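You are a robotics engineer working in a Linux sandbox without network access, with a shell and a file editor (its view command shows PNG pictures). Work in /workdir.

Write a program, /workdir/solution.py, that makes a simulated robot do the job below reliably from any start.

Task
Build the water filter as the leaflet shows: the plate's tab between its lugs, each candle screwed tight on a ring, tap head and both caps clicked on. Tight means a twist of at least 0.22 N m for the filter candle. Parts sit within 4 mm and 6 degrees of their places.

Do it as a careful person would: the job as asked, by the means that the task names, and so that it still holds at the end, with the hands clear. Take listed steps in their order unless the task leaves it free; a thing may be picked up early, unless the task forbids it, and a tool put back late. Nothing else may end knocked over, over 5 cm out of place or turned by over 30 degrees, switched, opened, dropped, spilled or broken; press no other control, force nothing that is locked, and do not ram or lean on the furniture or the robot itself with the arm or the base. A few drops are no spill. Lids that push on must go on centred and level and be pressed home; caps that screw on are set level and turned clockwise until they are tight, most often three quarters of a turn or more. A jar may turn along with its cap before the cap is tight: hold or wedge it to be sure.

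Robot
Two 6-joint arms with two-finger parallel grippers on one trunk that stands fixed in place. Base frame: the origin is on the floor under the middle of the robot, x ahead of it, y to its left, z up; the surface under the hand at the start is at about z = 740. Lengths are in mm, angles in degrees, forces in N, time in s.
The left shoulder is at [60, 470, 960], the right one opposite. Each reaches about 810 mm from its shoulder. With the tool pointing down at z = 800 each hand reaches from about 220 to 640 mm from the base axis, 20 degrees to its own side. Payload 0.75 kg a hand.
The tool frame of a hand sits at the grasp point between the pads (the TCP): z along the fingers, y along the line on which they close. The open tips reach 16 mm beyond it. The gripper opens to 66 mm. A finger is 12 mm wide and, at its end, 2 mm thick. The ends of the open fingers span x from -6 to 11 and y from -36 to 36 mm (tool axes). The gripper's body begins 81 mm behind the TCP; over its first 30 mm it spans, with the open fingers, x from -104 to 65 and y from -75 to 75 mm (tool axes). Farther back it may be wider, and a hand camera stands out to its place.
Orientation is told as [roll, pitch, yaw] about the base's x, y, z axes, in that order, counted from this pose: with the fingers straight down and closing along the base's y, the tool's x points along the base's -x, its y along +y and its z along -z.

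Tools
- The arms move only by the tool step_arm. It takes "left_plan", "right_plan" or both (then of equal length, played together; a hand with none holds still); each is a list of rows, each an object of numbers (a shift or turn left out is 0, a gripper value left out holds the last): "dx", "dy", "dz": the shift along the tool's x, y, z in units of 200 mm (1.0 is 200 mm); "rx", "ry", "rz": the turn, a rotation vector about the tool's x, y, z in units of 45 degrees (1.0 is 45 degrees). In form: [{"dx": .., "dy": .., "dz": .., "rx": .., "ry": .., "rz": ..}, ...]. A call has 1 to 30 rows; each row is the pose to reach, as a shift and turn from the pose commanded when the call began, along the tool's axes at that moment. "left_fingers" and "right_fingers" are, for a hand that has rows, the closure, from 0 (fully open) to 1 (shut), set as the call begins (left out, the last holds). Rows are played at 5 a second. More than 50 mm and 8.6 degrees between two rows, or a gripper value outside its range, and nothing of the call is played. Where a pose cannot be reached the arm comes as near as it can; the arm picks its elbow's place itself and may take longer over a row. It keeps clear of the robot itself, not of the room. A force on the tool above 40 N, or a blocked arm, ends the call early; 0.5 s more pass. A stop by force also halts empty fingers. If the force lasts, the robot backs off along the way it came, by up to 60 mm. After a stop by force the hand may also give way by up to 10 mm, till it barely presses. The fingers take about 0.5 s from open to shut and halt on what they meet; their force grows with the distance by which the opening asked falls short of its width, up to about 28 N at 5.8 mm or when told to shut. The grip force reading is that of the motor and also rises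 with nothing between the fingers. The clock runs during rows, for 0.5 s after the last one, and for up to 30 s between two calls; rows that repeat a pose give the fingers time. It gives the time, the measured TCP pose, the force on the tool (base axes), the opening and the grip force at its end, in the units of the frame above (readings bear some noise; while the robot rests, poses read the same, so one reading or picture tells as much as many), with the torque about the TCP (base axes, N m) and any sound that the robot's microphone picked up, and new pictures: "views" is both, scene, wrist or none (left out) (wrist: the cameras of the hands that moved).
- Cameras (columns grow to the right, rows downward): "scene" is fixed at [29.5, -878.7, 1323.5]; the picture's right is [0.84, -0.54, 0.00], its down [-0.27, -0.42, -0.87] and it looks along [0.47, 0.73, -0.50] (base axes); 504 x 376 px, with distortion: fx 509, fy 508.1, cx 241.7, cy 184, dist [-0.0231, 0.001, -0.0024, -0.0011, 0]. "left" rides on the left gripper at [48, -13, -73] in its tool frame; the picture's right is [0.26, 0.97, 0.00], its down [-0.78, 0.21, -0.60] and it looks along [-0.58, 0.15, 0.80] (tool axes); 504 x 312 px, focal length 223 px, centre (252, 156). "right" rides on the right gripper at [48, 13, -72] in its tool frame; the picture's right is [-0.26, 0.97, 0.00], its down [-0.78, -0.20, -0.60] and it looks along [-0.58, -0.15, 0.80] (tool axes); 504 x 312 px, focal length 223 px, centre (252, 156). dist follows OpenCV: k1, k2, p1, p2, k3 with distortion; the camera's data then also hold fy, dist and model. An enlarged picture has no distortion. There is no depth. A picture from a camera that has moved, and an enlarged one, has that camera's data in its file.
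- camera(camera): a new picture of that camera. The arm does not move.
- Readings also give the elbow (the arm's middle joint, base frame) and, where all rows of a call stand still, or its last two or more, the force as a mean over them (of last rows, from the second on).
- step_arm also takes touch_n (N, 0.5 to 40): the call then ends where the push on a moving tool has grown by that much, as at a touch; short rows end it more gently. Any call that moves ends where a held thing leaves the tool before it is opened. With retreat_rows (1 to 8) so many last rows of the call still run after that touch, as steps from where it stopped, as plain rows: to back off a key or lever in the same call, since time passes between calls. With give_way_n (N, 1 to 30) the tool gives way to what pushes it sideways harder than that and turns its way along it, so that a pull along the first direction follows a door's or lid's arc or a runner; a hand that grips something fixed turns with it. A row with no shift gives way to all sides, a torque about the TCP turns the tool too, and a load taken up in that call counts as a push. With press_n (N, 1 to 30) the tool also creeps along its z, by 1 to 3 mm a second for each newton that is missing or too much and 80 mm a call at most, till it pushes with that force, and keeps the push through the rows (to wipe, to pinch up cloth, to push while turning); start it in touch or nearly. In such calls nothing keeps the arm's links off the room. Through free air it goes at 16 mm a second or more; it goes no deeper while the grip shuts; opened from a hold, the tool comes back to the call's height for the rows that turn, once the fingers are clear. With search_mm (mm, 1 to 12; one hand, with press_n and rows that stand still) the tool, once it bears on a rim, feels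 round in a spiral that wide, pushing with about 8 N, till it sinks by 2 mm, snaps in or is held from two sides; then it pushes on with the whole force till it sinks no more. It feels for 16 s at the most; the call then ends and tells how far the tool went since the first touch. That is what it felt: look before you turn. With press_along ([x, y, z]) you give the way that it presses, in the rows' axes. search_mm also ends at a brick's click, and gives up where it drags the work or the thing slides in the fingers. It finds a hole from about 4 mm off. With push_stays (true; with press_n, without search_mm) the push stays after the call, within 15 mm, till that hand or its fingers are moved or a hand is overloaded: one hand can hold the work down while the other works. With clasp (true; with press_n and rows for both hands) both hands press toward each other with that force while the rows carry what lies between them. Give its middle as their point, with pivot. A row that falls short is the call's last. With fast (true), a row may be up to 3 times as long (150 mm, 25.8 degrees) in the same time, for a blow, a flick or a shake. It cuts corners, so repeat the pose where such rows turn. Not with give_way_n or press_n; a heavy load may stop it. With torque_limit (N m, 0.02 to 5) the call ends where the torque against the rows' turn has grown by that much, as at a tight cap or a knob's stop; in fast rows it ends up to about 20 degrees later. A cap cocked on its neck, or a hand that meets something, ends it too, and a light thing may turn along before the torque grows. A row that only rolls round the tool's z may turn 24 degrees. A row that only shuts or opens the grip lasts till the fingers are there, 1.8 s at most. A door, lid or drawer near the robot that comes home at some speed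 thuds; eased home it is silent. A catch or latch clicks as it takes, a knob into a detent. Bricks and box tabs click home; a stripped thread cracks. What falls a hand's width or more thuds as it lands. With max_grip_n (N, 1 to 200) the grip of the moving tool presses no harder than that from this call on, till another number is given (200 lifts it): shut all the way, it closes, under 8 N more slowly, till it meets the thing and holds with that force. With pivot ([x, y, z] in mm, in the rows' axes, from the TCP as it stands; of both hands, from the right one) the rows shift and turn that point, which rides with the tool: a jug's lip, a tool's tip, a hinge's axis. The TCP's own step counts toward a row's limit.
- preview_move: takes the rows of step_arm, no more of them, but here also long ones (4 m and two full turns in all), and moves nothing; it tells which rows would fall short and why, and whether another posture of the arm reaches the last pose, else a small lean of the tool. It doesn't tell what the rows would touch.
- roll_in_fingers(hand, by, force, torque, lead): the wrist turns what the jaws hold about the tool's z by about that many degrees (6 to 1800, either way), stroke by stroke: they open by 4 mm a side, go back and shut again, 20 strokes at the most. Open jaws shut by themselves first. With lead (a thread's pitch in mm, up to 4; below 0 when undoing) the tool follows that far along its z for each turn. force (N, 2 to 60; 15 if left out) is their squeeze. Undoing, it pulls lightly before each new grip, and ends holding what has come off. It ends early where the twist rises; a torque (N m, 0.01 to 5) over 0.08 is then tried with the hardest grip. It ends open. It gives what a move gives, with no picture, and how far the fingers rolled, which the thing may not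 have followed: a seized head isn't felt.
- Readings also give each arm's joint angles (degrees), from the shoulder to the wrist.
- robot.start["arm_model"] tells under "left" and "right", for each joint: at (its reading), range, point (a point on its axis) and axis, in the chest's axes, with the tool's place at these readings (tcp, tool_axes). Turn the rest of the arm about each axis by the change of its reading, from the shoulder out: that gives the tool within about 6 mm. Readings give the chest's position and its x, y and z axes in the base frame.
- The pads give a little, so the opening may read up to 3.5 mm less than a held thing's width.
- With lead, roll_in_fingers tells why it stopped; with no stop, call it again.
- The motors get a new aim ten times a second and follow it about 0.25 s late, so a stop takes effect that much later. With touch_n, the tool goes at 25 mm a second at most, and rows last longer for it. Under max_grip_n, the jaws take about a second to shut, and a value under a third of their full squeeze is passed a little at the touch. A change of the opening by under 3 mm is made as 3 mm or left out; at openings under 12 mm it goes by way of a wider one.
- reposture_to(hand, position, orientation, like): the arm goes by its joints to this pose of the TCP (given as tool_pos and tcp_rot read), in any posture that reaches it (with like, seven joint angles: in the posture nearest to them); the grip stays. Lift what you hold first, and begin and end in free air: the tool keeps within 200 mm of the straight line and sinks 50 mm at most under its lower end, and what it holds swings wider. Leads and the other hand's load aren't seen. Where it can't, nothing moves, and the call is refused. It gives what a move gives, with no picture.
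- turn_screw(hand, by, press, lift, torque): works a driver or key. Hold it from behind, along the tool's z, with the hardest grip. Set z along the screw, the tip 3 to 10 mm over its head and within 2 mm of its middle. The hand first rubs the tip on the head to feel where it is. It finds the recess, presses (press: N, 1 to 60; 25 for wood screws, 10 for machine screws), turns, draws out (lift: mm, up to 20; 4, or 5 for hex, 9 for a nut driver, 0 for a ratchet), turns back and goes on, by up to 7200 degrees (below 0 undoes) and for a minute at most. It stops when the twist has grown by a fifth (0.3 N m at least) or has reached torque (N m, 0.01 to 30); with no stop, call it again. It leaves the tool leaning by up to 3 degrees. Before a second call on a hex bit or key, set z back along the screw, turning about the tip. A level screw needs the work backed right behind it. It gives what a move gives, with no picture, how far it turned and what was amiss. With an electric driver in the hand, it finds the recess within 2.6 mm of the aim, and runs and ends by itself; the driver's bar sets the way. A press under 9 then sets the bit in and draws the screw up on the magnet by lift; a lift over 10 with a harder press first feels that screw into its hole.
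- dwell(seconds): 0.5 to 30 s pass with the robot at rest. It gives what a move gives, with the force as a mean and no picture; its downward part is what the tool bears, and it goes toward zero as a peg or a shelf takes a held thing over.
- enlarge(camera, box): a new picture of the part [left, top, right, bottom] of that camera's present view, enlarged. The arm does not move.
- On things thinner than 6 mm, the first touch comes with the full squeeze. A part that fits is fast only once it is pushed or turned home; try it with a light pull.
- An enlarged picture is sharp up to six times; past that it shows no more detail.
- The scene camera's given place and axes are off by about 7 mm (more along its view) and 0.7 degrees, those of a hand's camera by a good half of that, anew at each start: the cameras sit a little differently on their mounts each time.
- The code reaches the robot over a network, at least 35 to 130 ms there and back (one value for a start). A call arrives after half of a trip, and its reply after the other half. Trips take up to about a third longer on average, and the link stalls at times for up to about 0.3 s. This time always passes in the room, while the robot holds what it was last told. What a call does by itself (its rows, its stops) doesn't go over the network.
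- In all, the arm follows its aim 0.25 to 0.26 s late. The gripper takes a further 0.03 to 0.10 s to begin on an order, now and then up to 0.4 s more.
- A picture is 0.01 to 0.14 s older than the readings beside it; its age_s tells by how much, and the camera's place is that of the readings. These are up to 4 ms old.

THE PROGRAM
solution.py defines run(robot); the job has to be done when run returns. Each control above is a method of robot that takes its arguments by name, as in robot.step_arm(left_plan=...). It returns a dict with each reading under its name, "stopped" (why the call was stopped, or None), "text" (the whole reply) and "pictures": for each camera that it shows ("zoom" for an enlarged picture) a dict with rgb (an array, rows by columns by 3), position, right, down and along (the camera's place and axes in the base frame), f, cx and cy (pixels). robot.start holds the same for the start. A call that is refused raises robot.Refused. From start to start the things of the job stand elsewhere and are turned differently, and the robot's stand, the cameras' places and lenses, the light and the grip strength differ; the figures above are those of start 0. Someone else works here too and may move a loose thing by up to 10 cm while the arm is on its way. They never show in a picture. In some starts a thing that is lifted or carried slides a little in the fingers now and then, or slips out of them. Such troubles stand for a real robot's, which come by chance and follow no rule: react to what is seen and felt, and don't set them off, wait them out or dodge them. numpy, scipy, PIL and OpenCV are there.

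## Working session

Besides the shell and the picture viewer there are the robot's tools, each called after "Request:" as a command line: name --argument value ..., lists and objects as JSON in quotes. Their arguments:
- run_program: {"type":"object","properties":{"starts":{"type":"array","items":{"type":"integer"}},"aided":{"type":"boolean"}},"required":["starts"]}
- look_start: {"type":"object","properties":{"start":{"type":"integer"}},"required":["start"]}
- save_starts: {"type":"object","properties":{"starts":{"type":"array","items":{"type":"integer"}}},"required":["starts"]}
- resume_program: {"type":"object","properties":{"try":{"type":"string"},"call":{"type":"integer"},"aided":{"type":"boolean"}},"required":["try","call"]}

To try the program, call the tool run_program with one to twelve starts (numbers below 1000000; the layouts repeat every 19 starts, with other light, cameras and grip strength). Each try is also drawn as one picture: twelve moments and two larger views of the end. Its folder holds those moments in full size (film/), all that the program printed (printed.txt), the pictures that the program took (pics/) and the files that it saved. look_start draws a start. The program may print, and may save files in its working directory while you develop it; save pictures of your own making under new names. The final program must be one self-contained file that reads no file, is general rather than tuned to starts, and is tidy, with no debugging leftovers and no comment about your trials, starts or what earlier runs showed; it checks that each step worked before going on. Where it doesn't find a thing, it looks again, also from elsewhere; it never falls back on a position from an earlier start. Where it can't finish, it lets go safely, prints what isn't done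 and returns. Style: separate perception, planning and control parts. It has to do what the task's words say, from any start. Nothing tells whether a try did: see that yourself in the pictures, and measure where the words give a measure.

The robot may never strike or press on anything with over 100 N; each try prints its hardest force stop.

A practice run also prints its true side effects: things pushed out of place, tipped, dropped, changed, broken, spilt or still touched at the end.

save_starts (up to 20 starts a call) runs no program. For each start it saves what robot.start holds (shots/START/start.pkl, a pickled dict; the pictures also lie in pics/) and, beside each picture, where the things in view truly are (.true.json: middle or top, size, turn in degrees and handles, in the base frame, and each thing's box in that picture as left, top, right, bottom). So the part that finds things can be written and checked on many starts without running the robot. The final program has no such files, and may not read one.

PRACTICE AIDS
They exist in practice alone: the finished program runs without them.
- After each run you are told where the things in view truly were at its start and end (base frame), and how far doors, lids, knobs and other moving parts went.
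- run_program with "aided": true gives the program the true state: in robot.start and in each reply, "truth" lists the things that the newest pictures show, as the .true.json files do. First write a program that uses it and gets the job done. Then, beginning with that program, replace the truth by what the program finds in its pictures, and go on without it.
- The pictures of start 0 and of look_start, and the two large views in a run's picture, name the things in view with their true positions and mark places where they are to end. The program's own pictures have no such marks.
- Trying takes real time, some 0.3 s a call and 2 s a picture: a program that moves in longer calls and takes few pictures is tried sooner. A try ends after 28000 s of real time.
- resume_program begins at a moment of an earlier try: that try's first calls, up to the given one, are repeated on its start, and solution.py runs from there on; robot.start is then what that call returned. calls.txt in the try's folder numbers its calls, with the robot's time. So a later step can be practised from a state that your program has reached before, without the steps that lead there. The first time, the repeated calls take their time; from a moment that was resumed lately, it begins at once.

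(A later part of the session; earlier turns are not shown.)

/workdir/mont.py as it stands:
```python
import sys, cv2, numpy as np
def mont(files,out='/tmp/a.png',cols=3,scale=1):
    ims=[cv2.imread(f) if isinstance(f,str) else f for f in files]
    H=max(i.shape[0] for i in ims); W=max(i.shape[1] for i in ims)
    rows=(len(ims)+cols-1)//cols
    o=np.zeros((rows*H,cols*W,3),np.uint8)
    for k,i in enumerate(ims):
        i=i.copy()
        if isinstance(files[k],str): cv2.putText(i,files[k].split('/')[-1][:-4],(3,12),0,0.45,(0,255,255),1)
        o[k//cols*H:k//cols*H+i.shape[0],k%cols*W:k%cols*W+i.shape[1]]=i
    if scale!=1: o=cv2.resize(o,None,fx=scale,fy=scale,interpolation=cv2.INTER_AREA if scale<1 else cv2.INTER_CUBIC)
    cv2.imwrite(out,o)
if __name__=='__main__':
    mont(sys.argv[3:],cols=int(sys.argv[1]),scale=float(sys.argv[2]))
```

Request:
run_program --starts '[71,72,73,74,75,76,77,78,79,80,81,82]' --aided true

```text
start 71: the program ran to its end; ended at 1902 s after 1099 calls; force stops 0; side effects: none; picture: runs/061_start71/film.png
truly, at the start (base frame, mm): filter tank middle [464.0, -23.0, 848.0], turned -89.0 degrees; candle plate middle [501.0, 182.0, 780.0], turned -89.0 degrees; sealing ring middle [378.0, -139.0, 762.0], turned -89.0 degrees; sealing ring middle [379.0, -209.0, 762.0], turned -89.0 degrees; sealing ring middle [380.0, -279.0, 762.0], turned -89.0 degrees; filter barrel middle [507.0, -258.0, 819.0], turned 0.0 degrees; filter lid middle [369.0, 413.0, 764.0], turned -70.0 degrees; strainer cup middle [585.0, 420.0, 767.0], turned -110.0 degrees; filter candle middle [556.0, -392.0, 803.0], turned -89.0 degrees; filter candle middle [461.0, -393.0, 803.0], turned -89.0 degrees; filter candle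 middle [366.0, -394.0, 803.0], turned -89.0 degrees; dust cap middle [316.0, 178.0, 760.0], turned 0.0 degrees; tap head middle [321.0, 71.0, 766.0], turned -89.0 degrees; vent cap middle [324.0, -186.0, 761.0], turned 75.0 degrees; black work board middle [432.0, -23.0, 754.0], turned -89.0 degrees
truly, at the end (base frame, mm): filter tank middle [391.0, -607.0, 836.0], turned -166.0 degrees; candle plate middle [398.0, -635.0, 944.0], turned -165.0 degrees; filter barrel middle [400.0, -644.0, 1000.0], turned -8.0 degrees; filter lid middle [400.0, -643.0, 1074.0], turned 51.0 degrees; strainer cup middle [400.0, -643.0, 1082.0], turned 49.0 degrees; filter candle middle [412.0, -689.0, 989.0], turned -170.0 degrees; filter candle middle [356.0, -632.0, 989.0], turned -141.0 degrees; filter candle middle [433.0, -612.0, 989.0], turned -127.0 degrees; dust cap middle [400.0, -643.0, 1101.0], turned -109.0 degrees; tap head middle [370.0, -520.0, 868.0], turned 149.0 degrees
END 17

start 72: the program ran to its end; ended at 2009 s after 1131 calls; force stops 0; side effects: none; picture: runs/061_start72/film.png
truly, at the start (base frame, mm): filter tank middle [522.0, 98.0, 848.0], turned -87.0 degrees; candle plate middle [552.0, 305.0, 780.0], turned -87.0 degrees; sealing ring middle [441.0, -21.0, 762.0], turned -87.0 degrees; sealing ring middle [444.0, -91.0, 762.0], turned -87.0 degrees; sealing ring middle [447.0, -161.0, 762.0], turned -87.0 degrees; filter barrel middle [632.0, -133.0, 819.0], turned -91.0 degrees; filter lid middle [396.0, 423.0, 766.0], turned -87.0 degrees; strainer cup middle [600.0, 490.0, 773.0], turned 101.0 degrees; filter candle middle [627.0, -268.0, 803.0], turned -87.0 degrees; filter candle middle [532.0, -272.0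, 803.0], turned -87.0 degrees; filter candle middle [437.0, -276.0, 803.0], turned -87.0 degrees; dust cap middle [384.0, 282.0, 760.0], turned 26.0 degrees; tap head middle [376.0, 187.0, 766.0], turned -87.0 degrees; vent cap middle [373.0, -59.0, 761.0], turned -87.0 degrees; black work board middle [491.0, 97.0, 754.0], turned -87.0 degrees
truly, at the end (base frame, mm): filter tank middle [416.0, -483.0, 836.0], turned -153.0 degrees; candle plate middle [428.0, -509.0, 944.0], turned -153.0 degrees; filter barrel middle [433.0, -517.0, 1000.0], turned 170.0 degrees; filter lid middle [433.0, -517.0, 1074.0], turned 157.0 degrees; strainer cup middle [432.0, -517.0, 1082.0], turned -10.0 degrees; filter candle middle [458.0, -478.0, 989.0], turned -84.0 degrees; filter candle middle [453.0, -558.0, 989.0], turned -174.0 degrees; filter candle middle [386.0, -514.0, 989.0], turned -129.0 degrees; dust cap middle [432.0, -517.0, 1101.0], turned -60.0 degrees; tap head middle [375.0, -403.0, 868.0], turned 135.0 degrees
END 17

start 73: the program ran to its end; ended at 2067 s after 1184 calls; force stops 0; side effects: none; picture: runs/061_start73/film.png
truly, at the start (base frame, mm): filter tank middle [537.0, 83.0, 848.0], turned -92.0 degrees; candle plate middle [584.0, 286.0, 780.0], turned -92.0 degrees; sealing ring middle [447.0, -29.0, 762.0], turned -92.0 degrees; sealing ring middle [445.0, -99.0, 762.0], turned -92.0 degrees; sealing ring middle [442.0, -169.0, 762.0], turned -92.0 degrees; filter barrel middle [578.0, -134.0, 819.0], turned -92.0 degrees; filter lid middle [437.0, 416.0, 766.0], turned -92.0 degrees; strainer cup middle [632.0, 492.0, 773.0], turned -171.0 degrees; filter candle middle [613.0, -290.0, 803.0], turned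 -92.0 degrees; filter candle middle [504.0, -265.0, 776.0], turned 40.0 degrees; filter candle middle [423.0, -284.0, 803.0], turned -92.0 degrees; dust cap middle [382.0, 271.0, 760.0], turned -101.0 degrees; tap head middle [399.0, 183.0, 766.0], turned -92.0 degrees; vent cap middle [388.0, -45.0, 761.0], turned 133.0 degrees; black work board middle [506.0, 84.0, 754.0], turned -92.0 degrees
truly, at the end (base frame, mm): filter tank middle [423.0, -493.0, 836.0], turned -173.0 degrees; candle plate middle [427.0, -522.0, 944.0], turned -173.0 degrees; filter barrel middle [427.0, -530.0, 1000.0], turned -101.0 degrees; filter lid middle [428.0, -531.0, 1074.0], turned 159.0 degrees; strainer cup middle [429.0, -531.0, 1082.0], turned 65.0 degrees; filter candle middle [434.0, -576.0, 989.0], turned 163.0 degrees; filter candle middle [386.0, -513.0, 989.0], turned -30.0 degrees; filter candle middle [465.0, -503.0, 989.0], turned -138.0 degrees; dust cap middle [429.0, -531.0, 1101.0], turned 164.0 degrees; tap head middle [412.0, -404.0, 869.0], turned 108.0 degrees; vent cap middle [429.0, -531.0, 971.0], turned 63.0 degrees
While fitting the tap head: the tap head is not where it was.
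END 17

start 74: the program ran to its end; ended at 2040 s after 1221 calls; force stops 0; side effects: none; picture: runs/061_start74/film.png
truly, at the start (base frame, mm): filter tank middle [475.0, 38.0, 848.0], turned -88.0 degrees; candle plate middle [506.0, 245.0, 780.0], turned -88.0 degrees; sealing ring middle [394.0, -80.0, 762.0], turned -88.0 degrees; sealing ring middle [396.0, -150.0, 762.0], turned -88.0 degrees; sealing ring middle [399.0, -220.0, 762.0], turned -88.0 degrees; filter barrel middle [584.0, -168.0, 819.0], turned -21.0 degrees; filter lid middle [350.0, 363.0, 766.0], turned -88.0 degrees; strainer cup middle [591.0, 457.0, 773.0], turned 74.0 degrees; filter candle middle [579.0, -327.0, 803.0], turned -88.0 degrees; filter candle middle [481.0, -351.0, 776.0], turned -21.0 degrees; filter candle middle [389.0, -335.0, 803.0], turned -88.0 degrees; dust cap middle [321.0, 217.0, 760.0], turned -88.0 degrees; tap head middle [330.0, 127.0, 766.0], turned -88.0 degrees; vent cap middle [325.0, -118.0, 761.0], turned -88.0 degrees; black work board middle [444.0, 37.0, 754.0], turned -88.0 degrees
truly, at the end (base frame, mm): filter tank middle [401.0, -549.0, 836.0], turned -160.0 degrees; candle plate middle [411.0, -577.0, 944.0], turned -161.0 degrees; filter barrel middle [415.0, -585.0, 1000.0], turned 156.0 degrees; filter lid middle [414.0, -585.0, 1074.0], turned 146.0 degrees; strainer cup middle [414.0, -584.0, 1082.0], turned -68.0 degrees; filter candle middle [369.0, -577.0, 989.0], turned -75.0 degrees; filter candle middle [429.0, -629.0, 989.0], turned -8.0 degrees; filter candle middle [444.0, -551.0, 989.0], turned -122.0 degrees; dust cap middle [414.0, -584.0, 1101.0], turned 165.0 degrees; tap head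 middle [371.0, -465.0, 868.0], turned -44.0 degrees; vent cap middle [414.0, -586.0, 971.0], turned -158.0 degrees
While fitting the tap head: the tap head is not where it was.
END 17

start 75: the program ran to its end; ended at 2016 s after 1214 calls; force stops 0; side effects: none; picture: runs/061_start75/film.png
truly, at the start (base frame, mm): filter tank middle [531.0, 52.0, 848.0], turned -93.0 degrees; candle plate middle [580.0, 255.0, 780.0], turned -93.0 degrees; sealing ring middle [439.0, -58.0, 762.0], turned -93.0 degrees; sealing ring middle [435.0, -128.0, 762.0], turned -93.0 degrees; sealing ring middle [432.0, -198.0, 762.0], turned -93.0 degrees; filter barrel middle [569.0, -165.0, 819.0], turned -93.0 degrees; filter lid middle [435.0, 387.0, 766.0], turned -93.0 degrees; strainer cup middle [584.0, 451.0, 773.0], turned 51.0 degrees; filter candle middle [620.0, -322.0, 776.0], turned -74.0 degrees; filter candle middle [530.0, -301.0, 776.0], turned 38.0 degrees; filter candle middle [411.0, -312.0, 803.0], turned -93.0 degrees; dust cap middle [393.0, 244.0, 760.0], turned -93.0 degrees; tap head middle [394.0, 154.0, 766.0], turned -93.0 degrees; vent cap middle [367.0, -90.0, 761.0], turned -93.0 degrees; black work board middle [499.0, 54.0, 754.0], turned -93.0 degrees
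truly, at the end (base frame, mm): filter tank middle [393.0, -526.0, 836.0], turned -157.0 degrees; candle plate middle [404.0, -553.0, 944.0], turned -157.0 degrees; filter barrel middle [409.0, -560.0, 1000.0], turned -16.0 degrees; filter lid middle [409.0, -560.0, 1074.0], turned 151.0 degrees; strainer cup middle [410.0, -560.0, 1082.0], turned -82.0 degrees; filter candle middle [362.0, -555.0, 989.0], turned 32.0 degrees; filter candle middle [435.0, -525.0, 989.0], turned -49.0 degrees; filter candle middle [426.0, -604.0, 989.0], turned 177.0 degrees; dust cap middle [410.0, -560.0, 1101.0], turned 165.0 degrees; tap head middle [359.0, -443.0, 868.0], turned 124.0 degrees; vent cap middle [408.0, -561.0, 971.0], turned -159.0 degrees
END 17

start 76: the program ran to its end; ended at 2817 s after 1483 calls; force stops 0; side effects: none; picture: runs/061_start76/film.png
truly, at the start (base frame, mm): filter tank middle [483.0, -94.0, 848.0], turned -88.0 degrees; candle plate middle [514.0, 113.0, 780.0], turned -88.0 degrees; sealing ring middle [401.0, -212.0, 762.0], turned -88.0 degrees; sealing ring middle [403.0, -282.0, 762.0], turned -88.0 degrees; sealing ring middle [406.0, -352.0, 762.0], turned -88.0 degrees; filter barrel middle [571.0, -299.0, 819.0], turned -92.0 degrees; filter lid middle [359.0, 232.0, 766.0], turned -88.0 degrees; strainer cup middle [581.0, 346.0, 768.0], turned 53.0 degrees; filter candle middle [589.0, -439.0, 776.0], turned 11.0 degrees; filter candle middle [505.0, -441.0, 776.0], turned -34.0 degrees; filter candle middle [400.0, -433.0, 776.0], turned 108.0 degrees; dust cap middle [320.0, 97.0, 760.0], turned -13.0 degrees; tap head middle [338.0, -4.0, 766.0], turned -88.0 degrees; vent cap middle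 [351.0, -246.0, 761.0], turned -16.0 degrees; black work board middle [451.0, -95.0, 754.0], turned -88.0 degrees
truly, at the end (base frame, mm): filter tank middle [419.0, -646.0, 837.0], turned 131.0 degrees; candle plate middle [395.0, -664.0, 944.0], turned 129.0 degrees; sealing ring middle [353.0, -698.0, 935.0], turned -121.0 degrees; filter barrel middle [319.0, -918.0, 807.0], turned -160.0 degrees; filter lid middle [359.0, 232.0, 766.0], turned -88.0 degrees; strainer cup middle [581.0, 346.0, 768.0], turned 54.0 degrees; filter candle middle [381.0, -624.0, 989.0], turned -61.0 degrees; filter candle middle [431.0, -686.0, 989.0], turned -14.0 degrees; dust cap middle [320.0, 97.0, 760.0], turned -13.0 degrees; tap head middle [486.0, -587.0, 868.0], turned 75.0 degrees
While fitting the candle: the candle is not where it was.
While fitting the candle: the candle is not where it was.
While fitting the candle: the candle is not where it was.
While fitting the candle: the candle is not where it was.
While fitting the candle: the candle is not where it was.
While fitting the candle: the candle is not where it was.
While fitting the candle: the candle is not where it was.
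While fitting the candle: the candle is not to be found.
END 12

start 77: the program ran to its end; ended at 2121 s after 1276 calls; force stops 0; side effects: none; picture: runs/061_start77/film.png
truly, at the start (base frame, mm): filter tank middle [515.0, -38.0, 848.0], turned -89.0 degrees; candle plate middle [551.0, 168.0, 780.0], turned -89.0 degrees; sealing ring middle [430.0, -154.0, 762.0], turned -89.0 degrees; sealing ring middle [431.0, -224.0, 762.0], turned -89.0 degrees; sealing ring middle [432.0, -294.0, 762.0], turned -89.0 degrees; filter barrel middle [567.0, -252.0, 819.0], turned -89.0 degrees; filter lid middle [398.0, 290.0, 766.0], turned -89.0 degrees; strainer cup middle [608.0, 327.0, 773.0], turned 147.0 degrees; filter candle middle [609.0, -406.0, 803.0], turned -89.0 degrees; filter candle middle [530.0, -389.0, 776.0], turned 82.0 degrees; filter candle middle [424.0, -402.0, 776.0], turned 118.0 degrees; dust cap middle [361.0, 155.0, 760.0], turned -99.0 degrees; tap head middle [372.0, 55.0, 766.0], turned -89.0 degrees; vent cap middle [361.0, -190.0, 761.0], turned -89.0 degrees; black work board middle [483.0, -38.0, 754.0], turned -89.0 degrees
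truly, at the end (base frame, mm): filter tank middle [373.0, -624.0, 836.0], turned -169.0 degrees; candle plate middle [379.0, -652.0, 944.0], turned -169.0 degrees; filter barrel middle [380.0, -661.0, 1000.0], turned -168.0 degrees; filter lid middle [379.0, -659.0, 1074.0], turned 101.0 degrees; strainer cup middle [379.0, -659.0, 1082.0], turned -1.0 degrees; filter candle middle [416.0, -631.0, 989.0], turned -70.0 degrees; filter candle middle [390.0, -706.0, 989.0], turned -23.0 degrees; filter candle middle [337.0, -646.0, 989.0], turned 3.0 degrees; dust cap middle [379.0, -659.0, 1101.0], turned 135.0 degrees; tap head middle [355.0, -536.0, 868.0], turned 148.0 degrees; vent cap middle [381.0, -661.0, 971.0], turned -167.0 degrees
While fitting the ring: the ring does not sit right.
While fitting the strainer: the strainer is askew between the fingers.
While fitting the dust cap: the dust cap is not where it was.
END 17

start 78: the program ran to its end; ended at 2294 s after 1331 calls; force stops 0; side effects: none; picture: runs/061_start78/film.png
truly, at the start (base frame, mm): filter tank middle [585.0, 96.0, 848.0], turned -89.0 degrees; candle plate middle [620.0, 302.0, 780.0], turned -89.0 degrees; sealing ring middle [502.0, -21.0, 762.0], turned -89.0 degrees; sealing ring middle [503.0, -91.0, 762.0], turned -89.0 degrees; sealing ring middle [505.0, -161.0, 762.0], turned -89.0 degrees; filter barrel middle [678.0, -117.0, 819.0], turned 40.0 degrees; filter lid middle [475.0, 521.0, 765.0], turned 71.0 degrees; strainer cup middle [659.0, 490.0, 773.0], turned -22.0 degrees; filter candle middle [699.0, -288.0, 776.0], turned -162.0 degrees; filter candle middle [587.0, -274.0, 803.0], turned -89.0 degrees; filter candle middle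 [493.0, -277.0, 803.0], turned -89.0 degrees; dust cap middle [435.0, 277.0, 760.0], turned -89.0 degrees; tap head middle [442.0, 187.0, 766.0], turned -89.0 degrees; vent cap middle [459.0, -68.0, 761.0], turned 30.0 degrees; black work board middle [554.0, 95.0, 754.0], turned -89.0 degrees
truly, at the end (base frame, mm): filter tank middle [453.0, -484.0, 836.0], turned 153.0 degrees; candle plate middle [441.0, -511.0, 944.0], turned 154.0 degrees; filter barrel middle [436.0, -518.0, 1000.0], turned 147.0 degrees; filter lid middle [436.0, -518.0, 1074.0], turned -129.0 degrees; strainer cup middle [437.0, -518.0, 1082.0], turned -123.0 degrees; filter candle middle [412.0, -480.0, 989.0], turned -26.0 degrees; filter candle middle [483.0, -516.0, 989.0], turned 89.0 degrees; filter candle middle [417.0, -560.0, 989.0], turned -78.0 degrees; dust cap middle [437.0, -518.0, 1101.0], turned -165.0 degrees; tap head middle [494.0, -404.0, 868.0], turned 96.0 degrees; vent cap middle [437.0, -519.0, 971.0], turned 20.0 degrees
While placing the tank: the candle is not where it was.
While fitting the candle: the right arm stopped: stopped in row 8 (right hand): the held thing left the tool; the commanded pose is now the measured one.
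END 17

start 79: the program ran to its end; ended at 2042 s after 1209 calls; force stops 0; side effects: none; picture: runs/061_start79/film.png
truly, at the start (base frame, mm): filter tank middle [468.0, 66.0, 848.0], turned -92.0 degrees; candle plate middle [514.0, 270.0, 780.0], turned -92.0 degrees; sealing ring middle [378.0, -46.0, 762.0], turned -92.0 degrees; sealing ring middle [376.0, -116.0, 762.0], turned -92.0 degrees; sealing ring middle [374.0, -186.0, 762.0], turned -92.0 degrees; filter barrel middle [571.0, -178.0, 819.0], turned -5.0 degrees; filter lid middle [344.0, 485.0, 765.0], turned 175.0 degrees; strainer cup middle [558.0, 459.0, 773.0], turned 24.0 degrees; filter candle middle [546.0, -306.0, 803.0], turned -92.0 degrees; filter candle middle [451.0, -304.0, 803.0], turned -92.0 degrees; filter candle middle [371.0, -322.0, 776.0], turned -115.0 degrees; dust cap middle [327.0, 255.0, 760.0], turned -92.0 degrees; tap head middle [329.0, 165.0, 766.0], turned -92.0 degrees; vent cap middle [307.0, -79.0, 761.0], turned -92.0 degrees; black work board middle [437.0, 67.0, 754.0], turned -92.0 degrees
truly, at the end (base frame, mm): filter tank middle [422.0, -507.0, 836.0], turned -158.0 degrees; candle plate middle [434.0, -533.0, 944.0], turned -158.0 degrees; filter barrel middle [437.0, -542.0, 1000.0], turned 0.0 degrees; filter lid middle [437.0, -542.0, 1074.0], turned -62.0 degrees; strainer cup middle [437.0, -543.0, 1082.0], turned -107.0 degrees; filter candle middle [454.0, -584.0, 989.0], turned -169.0 degrees; filter candle middle [392.0, -535.0, 989.0], turned -124.0 degrees; filter candle middle [466.0, -505.0, 989.0], turned 135.0 degrees; dust cap middle [437.0, -543.0, 1101.0], turned -178.0 degrees; tap head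 middle [389.0, -424.0, 868.0], turned 109.0 degrees; vent cap middle [437.0, -541.0, 971.0], turned -177.0 degrees
END 17

start 80: the program ran to its end; ended at 1951 s after 1145 calls; force stops 0; side effects: none; picture: runs/061_start80/film.png
truly, at the start (base frame, mm): filter tank middle [568.0, -44.0, 848.0], turned -89.0 degrees; candle plate middle [605.0, 162.0, 780.0], turned -89.0 degrees; sealing ring middle [482.0, -160.0, 762.0], turned -89.0 degrees; sealing ring middle [483.0, -230.0, 762.0], turned -89.0 degrees; sealing ring middle [484.0, -300.0, 762.0], turned -89.0 degrees; filter barrel middle [606.0, -247.0, 819.0], turned 88.0 degrees; filter lid middle [484.0, 356.0, 766.0], turned -91.0 degrees; strainer cup middle [651.0, 355.0, 773.0], turned -50.0 degrees; filter candle middle [660.0, -413.0, 803.0], turned -89.0 degrees; filter candle middle [570.0, -392.0, 776.0], turned -162.0 degrees; filter candle middle [470.0, -415.0, 803.0], turned -89.0 degrees; dust cap middle [438.0, 158.0, 760.0], turned -72.0 degrees; tap head middle [425.0, 50.0, 766.0], turned -89.0 degrees; vent cap middle [413.0, -195.0, 761.0], turned -89.0 degrees; black work board middle [536.0, -44.0, 754.0], turned -89.0 degrees
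truly, at the end (base frame, mm): filter tank middle [438.0, -599.0, 836.0], turned 136.0 degrees; candle plate middle [418.0, -623.0, 944.0], turned 136.0 degrees; filter barrel middle [411.0, -628.0, 1000.0], turned 56.0 degrees; filter lid middle [411.0, -627.0, 1074.0], turned 54.0 degrees; strainer cup middle [412.0, -626.0, 1082.0], turned -172.0 degrees; filter candle middle [399.0, -585.0, 989.0], turned -166.0 degrees; filter candle middle [380.0, -662.0, 989.0], turned 98.0 degrees; filter candle middle [456.0, -640.0, 989.0], turned -125.0 degrees; dust cap middle [412.0, -626.0, 1101.0], turned 157.0 degrees; tap head middle [500.0, -535.0, 868.0], turned 94.0 degrees
END 17

start 81: the program ran to its end; ended at 1858 s after 1113 calls; force stops 0; side effects: none; picture: runs/061_start81/film.png
truly, at the start (base frame, mm): filter tank middle [521.0, -23.0, 848.0], turned -90.0 degrees; candle plate middle [560.0, 182.0, 780.0], turned -90.0 degrees; sealing ring middle [435.0, -139.0, 762.0], turned -90.0 degrees; sealing ring middle [436.0, -209.0, 762.0], turned -90.0 degrees; sealing ring middle [436.0, -279.0, 762.0], turned -90.0 degrees; filter barrel middle [571.0, -238.0, 819.0], turned -90.0 degrees; filter lid middle [445.0, 384.0, 766.0], turned 12.0 degrees; strainer cup middle [612.0, 336.0, 773.0], turned 158.0 degrees; filter candle middle [611.0, -393.0, 803.0], turned -90.0 degrees; filter candle middle [516.0, -393.0, 803.0], turned -90.0 degrees; filter candle middle [421.0, -394.0, 803.0], turned -90.0 degrees; dust cap middle [374.0, 161.0, 760.0], turned -90.0 degrees; tap head middle [379.0, 71.0, 766.0], turned -90.0 degrees; vent cap middle [365.0, -174.0, 761.0], turned -90.0 degrees; black work board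 middle [490.0, -24.0, 754.0], turned -90.0 degrees
truly, at the end (base frame, mm): filter tank middle [407.0, -606.0, 836.0], turned -173.0 degrees; candle plate middle [411.0, -634.0, 944.0], turned -174.0 degrees; filter barrel middle [411.0, -644.0, 1000.0], turned -122.0 degrees; filter lid middle [411.0, -643.0, 1074.0], turned -122.0 degrees; strainer cup middle [410.0, -643.0, 1082.0], turned 55.0 degrees; filter candle middle [370.0, -625.0, 989.0], turned -92.0 degrees; filter candle middle [417.0, -689.0, 989.0], turned 179.0 degrees; filter candle middle [449.0, -616.0, 989.0], turned -122.0 degrees; dust cap middle [410.0, -643.0, 1101.0], turned -164.0 degrees; tap head middle [396.0, -517.0, 868.0], turned 143.0 degrees; vent cap middle [412.0, -643.0, 971.0], turned -51.0 degrees
END 17

start 82: the program ran to its end; ended at 2013 s after 1169 calls; force stops 0; side effects: none; picture: runs/061_start82/film.png
truly, at the start (base frame, mm): filter tank middle [511.0, 59.0, 848.0], turned 87.0 degrees; candle plate middle [531.0, 260.0, 780.0], turned -93.0 degrees; sealing ring middle [390.0, -54.0, 762.0], turned -93.0 degrees; sealing ring middle [387.0, -124.0, 762.0], turned -93.0 degrees; sealing ring middle [384.0, -194.0, 762.0], turned -93.0 degrees; filter barrel middle [520.0, -160.0, 819.0], turned -93.0 degrees; filter lid middle [386.0, 392.0, 766.0], turned -93.0 degrees; strainer cup middle [528.0, 423.0, 773.0], turned -175.0 degrees; filter candle middle [553.0, -317.0, 803.0], turned -93.0 degrees; filter candle middle [465.0, -303.0, 776.0], turned -45.0 degrees; filter candle middle [363.0, -308.0, 803.0], turned -93.0 degrees; dust cap middle [344.0, 249.0, 760.0], turned -93.0 degrees; tap head middle [345.0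, 158.0, 766.0], turned -93.0 degrees; vent cap middle [348.0, -73.0, 761.0], turned -92.0 degrees; black work board middle [450.0, 58.0, 754.0], turned -93.0 degrees; water filter leaflet middle [781.0, 258.0, 873.0], turned -89.0 degrees
truly, at the end (base frame, mm): filter tank middle [438.0, -507.0, 836.0], turned 25.0 degrees; candle plate middle [426.0, -479.0, 944.0], turned 25.0 degrees; filter barrel middle [421.0, -472.0, 1000.0], turned -20.0 degrees; filter lid middle [419.0, -471.0, 1074.0], turned 163.0 degrees; strainer cup middle [419.0, -471.0, 1082.0], turned 64.0 degrees; filter candle middle [402.0, -429.0, 989.0], turned -166.0 degrees; filter candle middle [396.0, -509.0, 989.0], turned 45.0 degrees; filter candle middle [468.0, -475.0, 989.0], turned 179.0 degrees; dust cap middle [419.0, -471.0, 1101.0], turned -169.0 degrees
While placing the tank: the candle is not where it was.
END 17
```

```bash
cd /workdir; for d in runs/061_*; do echo $d $(grep OFFS $d/log.txt | tail -1 | cut -d'|' -f1); done
```

```text
runs/061_start71 OFFS plat(0.2 -0.2 y1) barr(-0.2 0.2) lid(0.8 -0.0) stra(0.8 -0.0) cand(-0.7 -0.5) cand(-0.1 0.3)
runs/061_start72 OFFS plat(0.4 1.1 y-0) barr(-0.1 0.3) lid(-0.1 0.3) stra(0.3 1.2) cand(0.3 0.1) cand(0.3 1.1) cand(0.9 1.0)
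runs/061_start73 OFFS plat(-0.2 -0.4 y-0) barr(0.7 0.5) lid(-0.4 -0.3) stra(-0.5 -1.3) cand(0.2 -0.8) cand(-0.4 -0.7) cand(-0.1 -0.6)
runs/061_start74 OFFS plat(-0.7 0.3 y-1) barr(-0.7 -0.8) lid(-0.4 0.1) stra(0.6 -0.2) cand(-0.5 -0.2) cand(-0.9 1.1) cand(-1.7 0.1)
runs/061_start75 OFFS plat(-0.1 0.4 y-0) barr(0.4 -1.4) lid(0.4 -1.4) stra(-0.0 -2.4) cand(0.3 0.0) cand(-0.6 0.8) cand(-0.8 0.1)
runs/061_start76 OFFS plat(0.6 1.0 y-1)
runs/061_start77 OFFS plat(0.4 -0.5 y-0) barr(0.2 0.2) lid(2.4 0.8) stra(2.4 0.8) cand(-0.2 -1.0) cand(0.2 -1.0) cand(0.2 -0.3)
runs/061_start78 OFFS plat(-0.5 -1.7 y1) barr(-0.1 -0.3) lid(-0.1 -0.3) stra(0.3 -1.2) cand(-0.1 -1.5) cand(0.0 -1.4) cand(-0.2 -2.4)
runs/061_start79 OFFS plat(0.4 -1.4 y0) barr(-0.2 -0.8) lid(-0.2 -0.8) stra(-1.1 -0.4) cand(0.5 -0.8) cand(0.2 -1.5) cand(0.3 -1.7)
runs/061_start80 OFFS plat(-2.1 -2.3 y-0) barr(-1.7 -0.7) lid(-1.0 -0.0) stra(0.4 -0.1) cand(-2.1 -2.1) cand(-1.7 -2.0) cand(-2.1 -1.6)
runs/061_start81 OFFS plat(0.8 -0.4 y-1) barr(-0.3 0.7) lid(0.7 0.5) stra(0.8 1.5) cand(0.6 -0.8) cand(0.3 0.2) cand(-0.1 -0.6)
runs/061_start82 OFFS plat(-1.4 1.0 y-0) barr(-1.0 -0.6) lid(-2.8 -2.0) stra(-2.8 -2.0) cand(-2.0 0.3) cand(-1.0 0.9) cand(-1.4 0.9)
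```

```bash
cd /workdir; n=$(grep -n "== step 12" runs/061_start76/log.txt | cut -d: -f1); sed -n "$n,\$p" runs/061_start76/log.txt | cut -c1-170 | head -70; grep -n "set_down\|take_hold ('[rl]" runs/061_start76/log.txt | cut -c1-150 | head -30
```

```text
== step 12 fitting the candle call 835 t 181.0
  m281 plate 0.63/0.56 d [-0.3  0.3 -0.3  0.1  0.1  0.4] 0.1s
  m282 tank 0.68/0.45 d [ 0.7 -0.9 -0.1 -0.  -0.1  2.1] 0.1s
  m283 plate 0.62/0.53 d [ 0.1 -0.2 -0.2  0.1 -0.  -0.6] 0.1s
  m284 tank 0.67/0.50 d [ 0.2 -0.1  0.1  0.2  0.   0.2] 0.1s
  m285 plate 0.61/0.59 d [-0.3  0.4 -2.  -0.   0.3 -0.2] 0.2s
  m286 tank 0.67/0.52 d [-1.7  1.  -0.5  0.1  0.   0.1] 0.2s
 > review ('candle', '[390.4 -828.7 740.0 lean 0.0 yaw -105.7]')
  m287 candle 0.33/1.00 d [ 0.5  1.7  0.7  0.1 -0.  -0. ] 0.1s
While fitting the candle: the candle is not where it was.
  m288 candle 0.04/0.92 d [10.   3.3 -2.1  4.2 -3.3  0. ] 0.2s
  m289 candle 0.05/1.00 d [ -6.2 -20.2  -0.1  -3.8   0.5   0.1] 0.2s
  m290 candle 0.04/1.00 d [ 5.2  7.4  1.3 -1.5 -1.9 -0. ] 0.2s
 < identify ('candle', False, 1, '[346.7 -701.3 942.9 lean 0.2 yaw 38.9]', '[390.4 -828.7 740.0 lean 0.0 yaw -105.7]') 1s
  m291 candle 0.95/0.13 d [ 7.1 -6.3  0.3 -0.8  0.  -0. ] 0.1s
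  m292 candle 0.18/0.57 d [-4.9 -9.9 -0.8 -1.9  1.2 -1.4] 0.1s
  m293 candle 0.19/0.67 d [ -2.7 -15.2  -1.3  -2.2   0.7  -1.1] 0.2s
  m294 candle 0.12/0.81 d [13.2  7.7 -0.1 -0.5  1.5  0.8] 0.3s
  m295 candle 0.18/0.83 d [ 3.1  6.3 -2.6 -1.8  1.7  1.2] 0.3s
  m296 candle 0.19/0.80 d [ 10.8 -12.4  -2.5   0.3  -1.6  -1.2] 0.2s
  m297 candle 0.16/0.73 d [ 17.4 -14.8  -5.6  -4.3  -2.8   1.6] 0.2s
  m298 candle 0.15/0.74 d [18.5 -8.6  0.5 -1.6 -2.3  1.2] 0.2s
  m299 candle 0.14/0.66 d [15.9 -2.5  1.5 -0.7  1.4 -0.1] 0.3s
  m300 candle 0.18/0.62 d [15.1  4.1 -2.3  0.7 -4.   2.1] 0.2s
  m301 candle 0.39/0.88 d [ 6.9  6.7 -1.1  1.7 -1.7  1.2] 0.1s
  m302 candle 0.46/0.66 d [ 0.8  1.2 -0.4  0.6  1.5 -0.8] 0.1s
  m303 candle 0.22/0.66 d [-8.6  0.2 -0.4  0.8  1.7 -0. ] 0.1s
  m304 candle 0.00/0.02 d [ 0.  0.  0.  0. -0. -0.] 0.1s
  m305 candle 0.40/0.91 d [-10.6  -9.4  -4.    1.3   1.5   1.1] 0.2s
  m306 candle 0.40/0.30 d [18.8 -6.5 -0.2 -3.   1.4 -1.5] 0.2s
  m307 candle 0.31/0.54 d [12.3  0.4  0.5 -2.3  1.5  0. ] 0.2s
  m308 candle 0.10/0.66 d [-0.2 -1.1 -3.2 -2.1  1.5  1.2] 0.2s
  m309 candle 0.16/0.64 d [19.  -1.   4.1 -2.7 -2.8 -0.3] 0.2s
  m310 candle 0.12/0.72 d [ 14.7 -12.4   0.1  -0.4  -1.9  -0.4] 0.2s
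  m311 candle 0.23/0.65 d [21.7 -9.7  3.4 -1.2  1.   0.9] 0.2s
  m312 candle 0.23/0.67 d [18.7 -1.8 -4.   5.1 -6.6 -0.9] 0.2s
  m313 candle 0.12/0.78 d [11.5  2.7 -0.1  2.7 -2.2  0.4] 0.2s
  m314 candle 0.13/0.66 d [ 4.5  6.  -1.4  1.9 -0.7  0.5] 0.2s
  m315 candle 0.10/0.59 d [ 1.5  0.8  0.2 -0.  -0.8  0.5] 0.1s
  m316 candle 0.06/0.30 d [13.7  1.8  0.9  0.7  0.6  0.2] 0.2s
  m317 candle 0.91/0.22 d [ 9.3 -4.3  0.3 -0.8 -1.5 -0. ] 0.2s
  m318 candle 0.10/0.46 d [ -7.3 -11.   -0.7  -2.5   1.4  -1.9] 0.2s
  m319 candle 0.16/0.91 d [ 4.1 18.9 -0.3  1.2 -0.7  0.5] 0.1s
  m320 candle 0.12/0.61 d [  1.4 -20.   -2.8  -3.4   0.7  -0.8] 0.1s
  m321 candle 0.13/0.68 d [15.6 -2.1 -1.7 -2.1 -3.1 -2.3] 0.2s
  m322 candle 0.17/0.71 d [ 12.7 -20.3  -3.1  -5.9  -2.    1. ] 0.2s
  m323 candle 0.22/0.78 d [ 18.1 -15.1  -4.8  -2.9  -4.9   0.1] 0.2s
  m324 candle 0.18/0.71 d [20.9 -7.9 -3.  -0.5 -6.7  0.4] 0.2s
  m325 candle 0.12/0.58 d [18.7 -3.6 -0.8 -1.4 -4.8  2.6] 0.1s
  m326 candle 0.12/0.61 d [14.3  3.6  1.2 -1.4 -1.9  1.7] 0.2s
  m327 candle 0.19/0.48 d [ 8.6  5.2 -0.3  2.7 -2.6  2. ] 0.2s
  m328 candle 0.25/0.58 d [ 0.5  3.2  1.3  0.5 -1.2  0.2] 0.1s
  m329 candle 0.25/0.86 d [ 0.9 -0.1 -0.8  0.6  0.   0.4] 0.1s
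 < identify ('candle', False, 2, '[368.6 -623.5 931.9 lean 0.0 yaw 0.0]', '[390.4 -828.7 740.0 lean 0.0 yaw -105.7]') 7s
  m330 candle 0.80/0.27 d [ 7.2  0.6  0.3 -0.1 -0.  -0.1] 0.2s
  m331 candle 0.07/0.25 d [ -9.1 -13.7  -0.7   0.    4.3  -1.7] 0.1s
  m332 candle 0.11/0.73 d [-19.   13.9  -2.9  -0.9   2.6  -0.6] 0.1s
  m333 candle 0.04/0.59 d [-6.9  1.3 -0.4 -0.1  2.8  0.9] 0.1s
  m334 candle 0.05/0.48 d [-9.  -9.5 -1.9 -2.4  1.6  0.1] 0.1s
  m335 candle 0.15/0.64 d [ -7.5  -1.3  -7.7 -10.9   2.2   1.8] 0.1s
  m336 candle 0.12/0.53 d [ 4.  -7.   0.3  1.  -2.2 -1.8] 0.1s
  m337 candle 0.02/0.30 d [-12.5   8.   -2.9  -1.1  -1.4   0.2] 0.2s
  m338 candle 0.07/0.40 d [-13.3   4.7  -2.4  -1.9  -2.3   1.4] 0.2s
  m339 candle 0.00/0.34 d [ 4.4 -1.4  0.5  0.3  0.3 -0.3] 0.2s
  m340 candle 0.15/0.43 d [-2.5 -3.  -1.9  2.2 -5.2  2.4] 0.1s
  m341 candle 0.53/0.18 d [-3.8 -5.2  0.9  0.7 -0.2  0.1] 0.1s
  m342 candle 0.62/0.43 d [-6.   2.5 -0.6  4.5  5.3 -0.9] 0.1s
  m343 candle 0.27/0.52 d [ 2.5  1.8 -4.5 -0.3  1.7 -1. ] 0.1s
  m344 candle 0.08/0.36 d [-14.1  17.2  -2.7   3.7   1.2   2. ] 0.1s
  m345 candle 0.36/0.60 d [-18.7   8.   -1.9   0.5   3.7   0.4] 0.1s
144: > take_hold ('right', 'candle', ('body', 62.0, 90), '[347.3 -451.0 778.1 lean 89.9 yaw 28.9]', 'call', 142)
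150: > set_down ('right', '[216.7 -919.0 764.7 lean 90.5 yaw -150.0]')
159: > take_hold ('right', 'candle', ('body', 62.0, -55), '[529.5 -402.4 777.0 lean 89.8 yaw -127.4]', 'call', 168)
165: > set_down ('right', '[216.4 -734.6 740.0 lean 0.0 yaw 0.0]')
174: > take_hold ('right', 'candle', ('body', 62.0, -55), '[218.9 -919.1 766.3 lean 89.9 yaw -48.7]', 'call', 193)
181: > set_down ('right', '[239.2 -823.9 740.0 lean 0.0 yaw 0.0]')
188: > take_hold ('right', 'candle', ('body', 62.0, -110), '[593.7 -492.1 776.9 lean 90.0 yaw 133.2]', 'call', 217)
194: > set_down ('right', '[315.2 -973.3 764.7 lean 90.5 yaw -0.0]')
203: > take_hold ('right', 'candle', ('body', 62.0, -55), '[318.3 -968.5 766.4 lean 90.0 yaw -89.6]', 'call', 242)
210: > set_down ('right', '[389.4 -829.4 740.0 lean 0.0 yaw 0.0]')
218: > take_hold ('right', 'barrel', ('wall', 1, 0), '[567.8 -301.4 752.4 lean 0.0 yaw -6.3]', 'call', 266)
224: > set_down ('right', '[312.2 -921.8 740.0 lean 0.0 yaw 0.0]')
227: > take_hold ('right', 'tank', ('wall', 1, 15), '[517.9 -95.2 752.0 lean 0.0 yaw -178.1]', 'call', 288)
258: > take_hold ('right', 'tank', ('wall', 1, 0), '[544.2 -467.4 752.2 lean 0.1 yaw 111.7]', 'call', 337)
281: > take_hold ('right', 'tank', ('wall', -1, 0), '[371.0 -661.3 743.9 lean 2.8 yaw 49.5]', 'call', 369)
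303: > take_hold ('right', 'tap head', ('top', 13.5, 10), '[335.3 -5.4 751.7 lean 0.0 yaw -0.1]', 'call', 398)
330: > take_hold ('left', 'plate', ('top', 27.0, 30), '[522.4 110.8 752.0 lean 0.1 yaw -178.1]', 'call', 444)
336: > set_down ('left', '[317.7 -121.2 752.0 lean 0.0 yaw 120.0]')
347: > take_hold ('right', 'plate', ('top', 27.0, 0), '[318.7 -123.4 752.0 lean 0.0 yaw 120.0]', 'call', 470)
365: > take_hold ('right', 'vent cap', ('top', 2.5, 0), '[347.6 -247.7 751.9 lean 0.0 yaw -0.5]', 'call', 507)
385: > take_hold ('right', 'ring', ('top', -1.5, 0), '[402.4 -354.3 759.2 lean 0.0 yaw -0.3]', 'call', 546)
404: > take_hold ('right', 'ring', ('top', -1.5, 0), '[400.3 -284.0 759.1 lean 0.0 yaw 0.0]', 'call', 589)
424: > take_hold ('right', 'ring', ('top', -1.5, 0), '[397.7 -214.3 759.1 lean 0.0 yaw 0.2]', 'call', 633)
448: > take_hold ('right', 'candle', ('top', 62.0, 0), '[217.2 -730.7 740.4 lean 0.1 yaw 149.2]', 'call', 675)
481: > take_hold ('right', 'candle', ('top', 62.0, 0), '[240.9 -821.6 740.3 lean 0.0 yaw 179.8]', 'call', 760)
698: > take_hold ('right', 'candle', ('top', 62.0, 0), '[391.0 -827.5 740.2 lean 0.0 yaw -0.0]', 'call', 920)
882: > take_hold ('right', 'candle', ('top', 62.0, 0), '[390.8 -827.4 740.2 lean 0.0 yaw 0.1]', 'call', 997)
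1067: > take_hold ('right', 'candle', ('top', 62.0, 0), '[390.9 -827.6 740.1 lean 0.0 yaw -0.0]', 'call', 1076)
1252: > take_hold ('right', 'candle', ('top', 62.0, 0), '[390.9 -827.9 740.2 lean 0.0 yaw -0.1]', 'call', 1155)
1415: > take_hold ('right', 'candle', ('top', 62.0, 0), '[390.7 -827.8 740.2 lean 0.0 yaw -0.1]', 'call', 1234)
```

View /workdir/runs/061_start76/film.png

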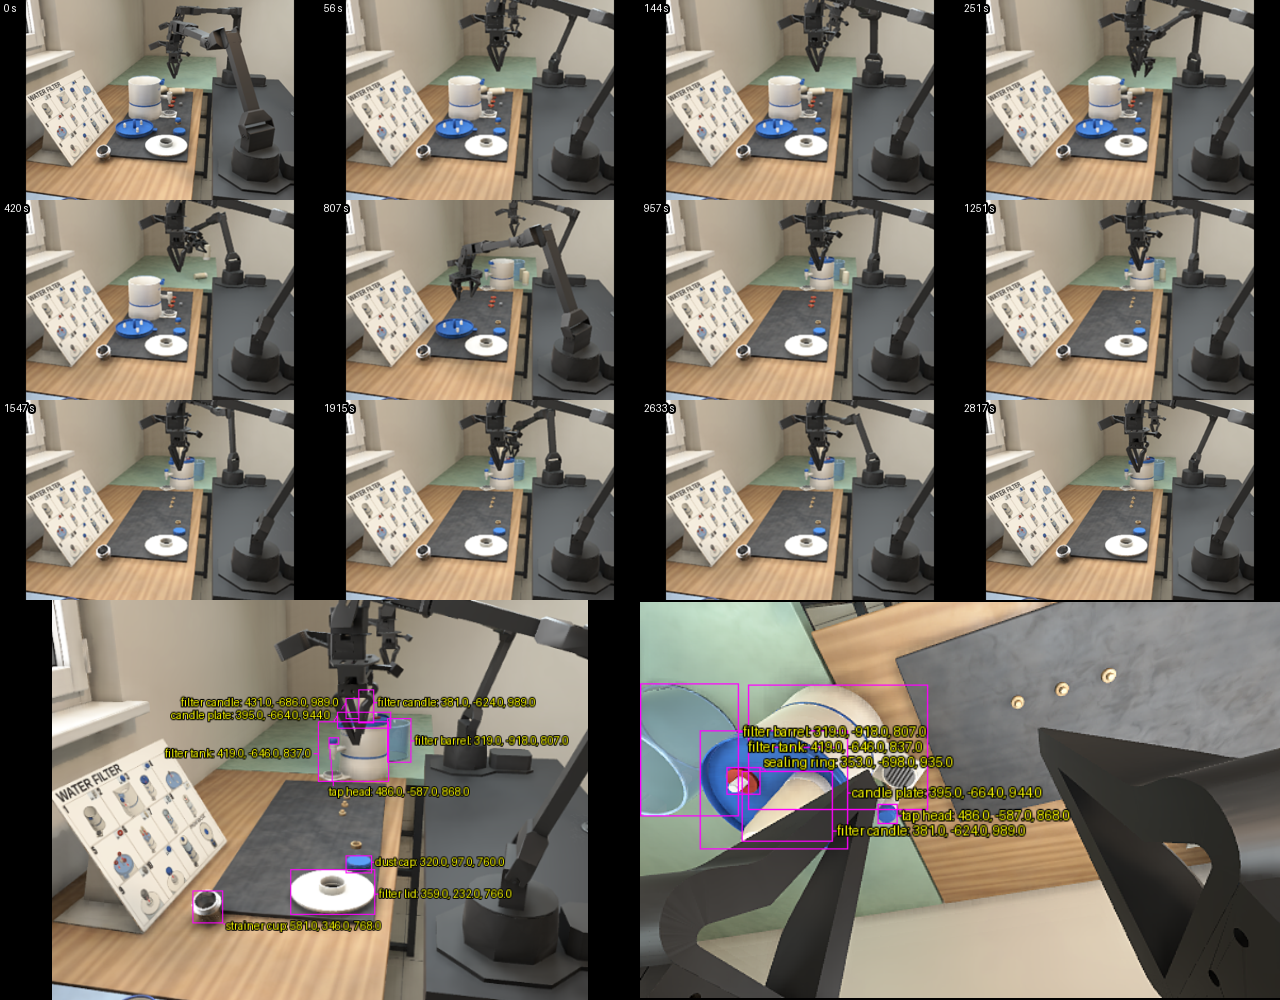

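```bash
cd /workdir; sed -n 690,706p runs/061_start76/log.txt | cut -c1-150; sed -n 878,888p runs/061_start76/log.txt | cut -c1-150; cd runs/061_start76; a=$(sed -n 699,703p log.txt | grep -o "^  m[0-9]*" | tr -d ' '); echo $a; python3 ../../mont.py 2 1.3 m287cand.jpg $(for x in $a; do ls ${x}*; done | head -3)
```

```text
  m453 tank 0.67/0.49 d [ 0.4 -0.   0.2  0.1  0.   0.1] 0.1s
  m454 plate 0.63/0.59 d [-0.1  0.3 -1.  -0.1  0.2  0.1] 0.1s
  m455 tank 0.68/0.52 d [-1.5  0.6 -0.4  0.1  0.   0. ] 0.1s
 > review ('candle', '[390.9 -827.4 740.3 lean 0.1 yaw -0.0]')
  m456 candle 0.48/1.00 d [-0.1  0.1  0.4 -0.   0.  -0. ] 0.1s
  m457 barrel 0.58/0.90 d [-1.1  1.6 -0.1  0.   0.1 -1.9] 0.1s
  m458 candle 0.51/1.00 d [-0.3  0.   0.  -0.   0.   0. ] 0.1s
 < next_transfer ('right', '13.9', ('top', 62.0, 0), True) 0s
 > take_hold ('right', 'candle', ('top', 62.0, 0), '[391.0 -827.5 740.2 lean 0.0 yaw -0.0]', 'call', 920)
  m459 candle 0.46/1.00 d [ 0.1  0.4  0.6  0.1  0.1 -0. ] 0.0s
  m460 candle 0.28/1.00 d [ 0.   0.1 -0.1  0.   0.1  0. ] 0.1s
While fitting the candle: the candle is not where it was.
  m461 candle 0.04/0.91 d [10.4  3.4 -1.2  3.4 -3.5 -0. ] 0.2s
  m462 candle 0.04/1.00 d [ -4.8 -20.5   0.3  -4.   -0.4   0.1] 0.2s
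  m463 candle 0.04/1.00 d [ 5.3  6.8 -1.9 -0.7  0.1 -0.2] 0.1s
 < identify ('candle', False, 1, '[346.7 -701.3 943.0 lean 0.2 yaw 38.7]', '[391.0 -827.3 740.3 lean 0.1 yaw -0.0]') 1s
  m464 candle 0.51/0.27 d [10.  -0.2 -1.3 -0.1 -3.2  0.3] 0.2s
  m628 candle 0.41/1.00 d [-0.6  0.1  0.5 -0.  -0.  -0. ] 0.2s
  m629 barrel 0.57/0.90 d [-1.1  1.8 -0.2  0.1  0.1 -2.5] 0.1s
  m630 candle 0.50/1.00 d [-0.5  0.4  0.1  0.   0.   0. ] 0.1s
 < next_transfer ('right', '14.5', ('top', 62.0, 0), True) 0s
 > take_hold ('right', 'candle', ('top', 62.0, 0), '[390.8 -827.4 740.2 lean 0.0 yaw 0.1]', 'call', 997)
  m631 candle 0.38/1.00 d [0.4 0.  0.5 0.  0.1 0. ] 0.1s
  m632 candle 0.35/1.00 d [-0.   0.1  0.1 -0.   0.1  0. ] 0.1s
While fitting the candle: the candle is not where it was.
  m633 candle 0.05/0.91 d [10.   3.4 -1.   3.3 -3.6 -0. ] 0.2s
  m634 candle 0.04/1.00 d [ -6.9 -20.   -0.7  -3.6   0.8   0. ] 0.2s
  m635 candle 0.04/1.00 d [ 5.3  7.1  1.7 -1.9 -2.1  0.1] 0.2s
m459 m460 m461 m462
```

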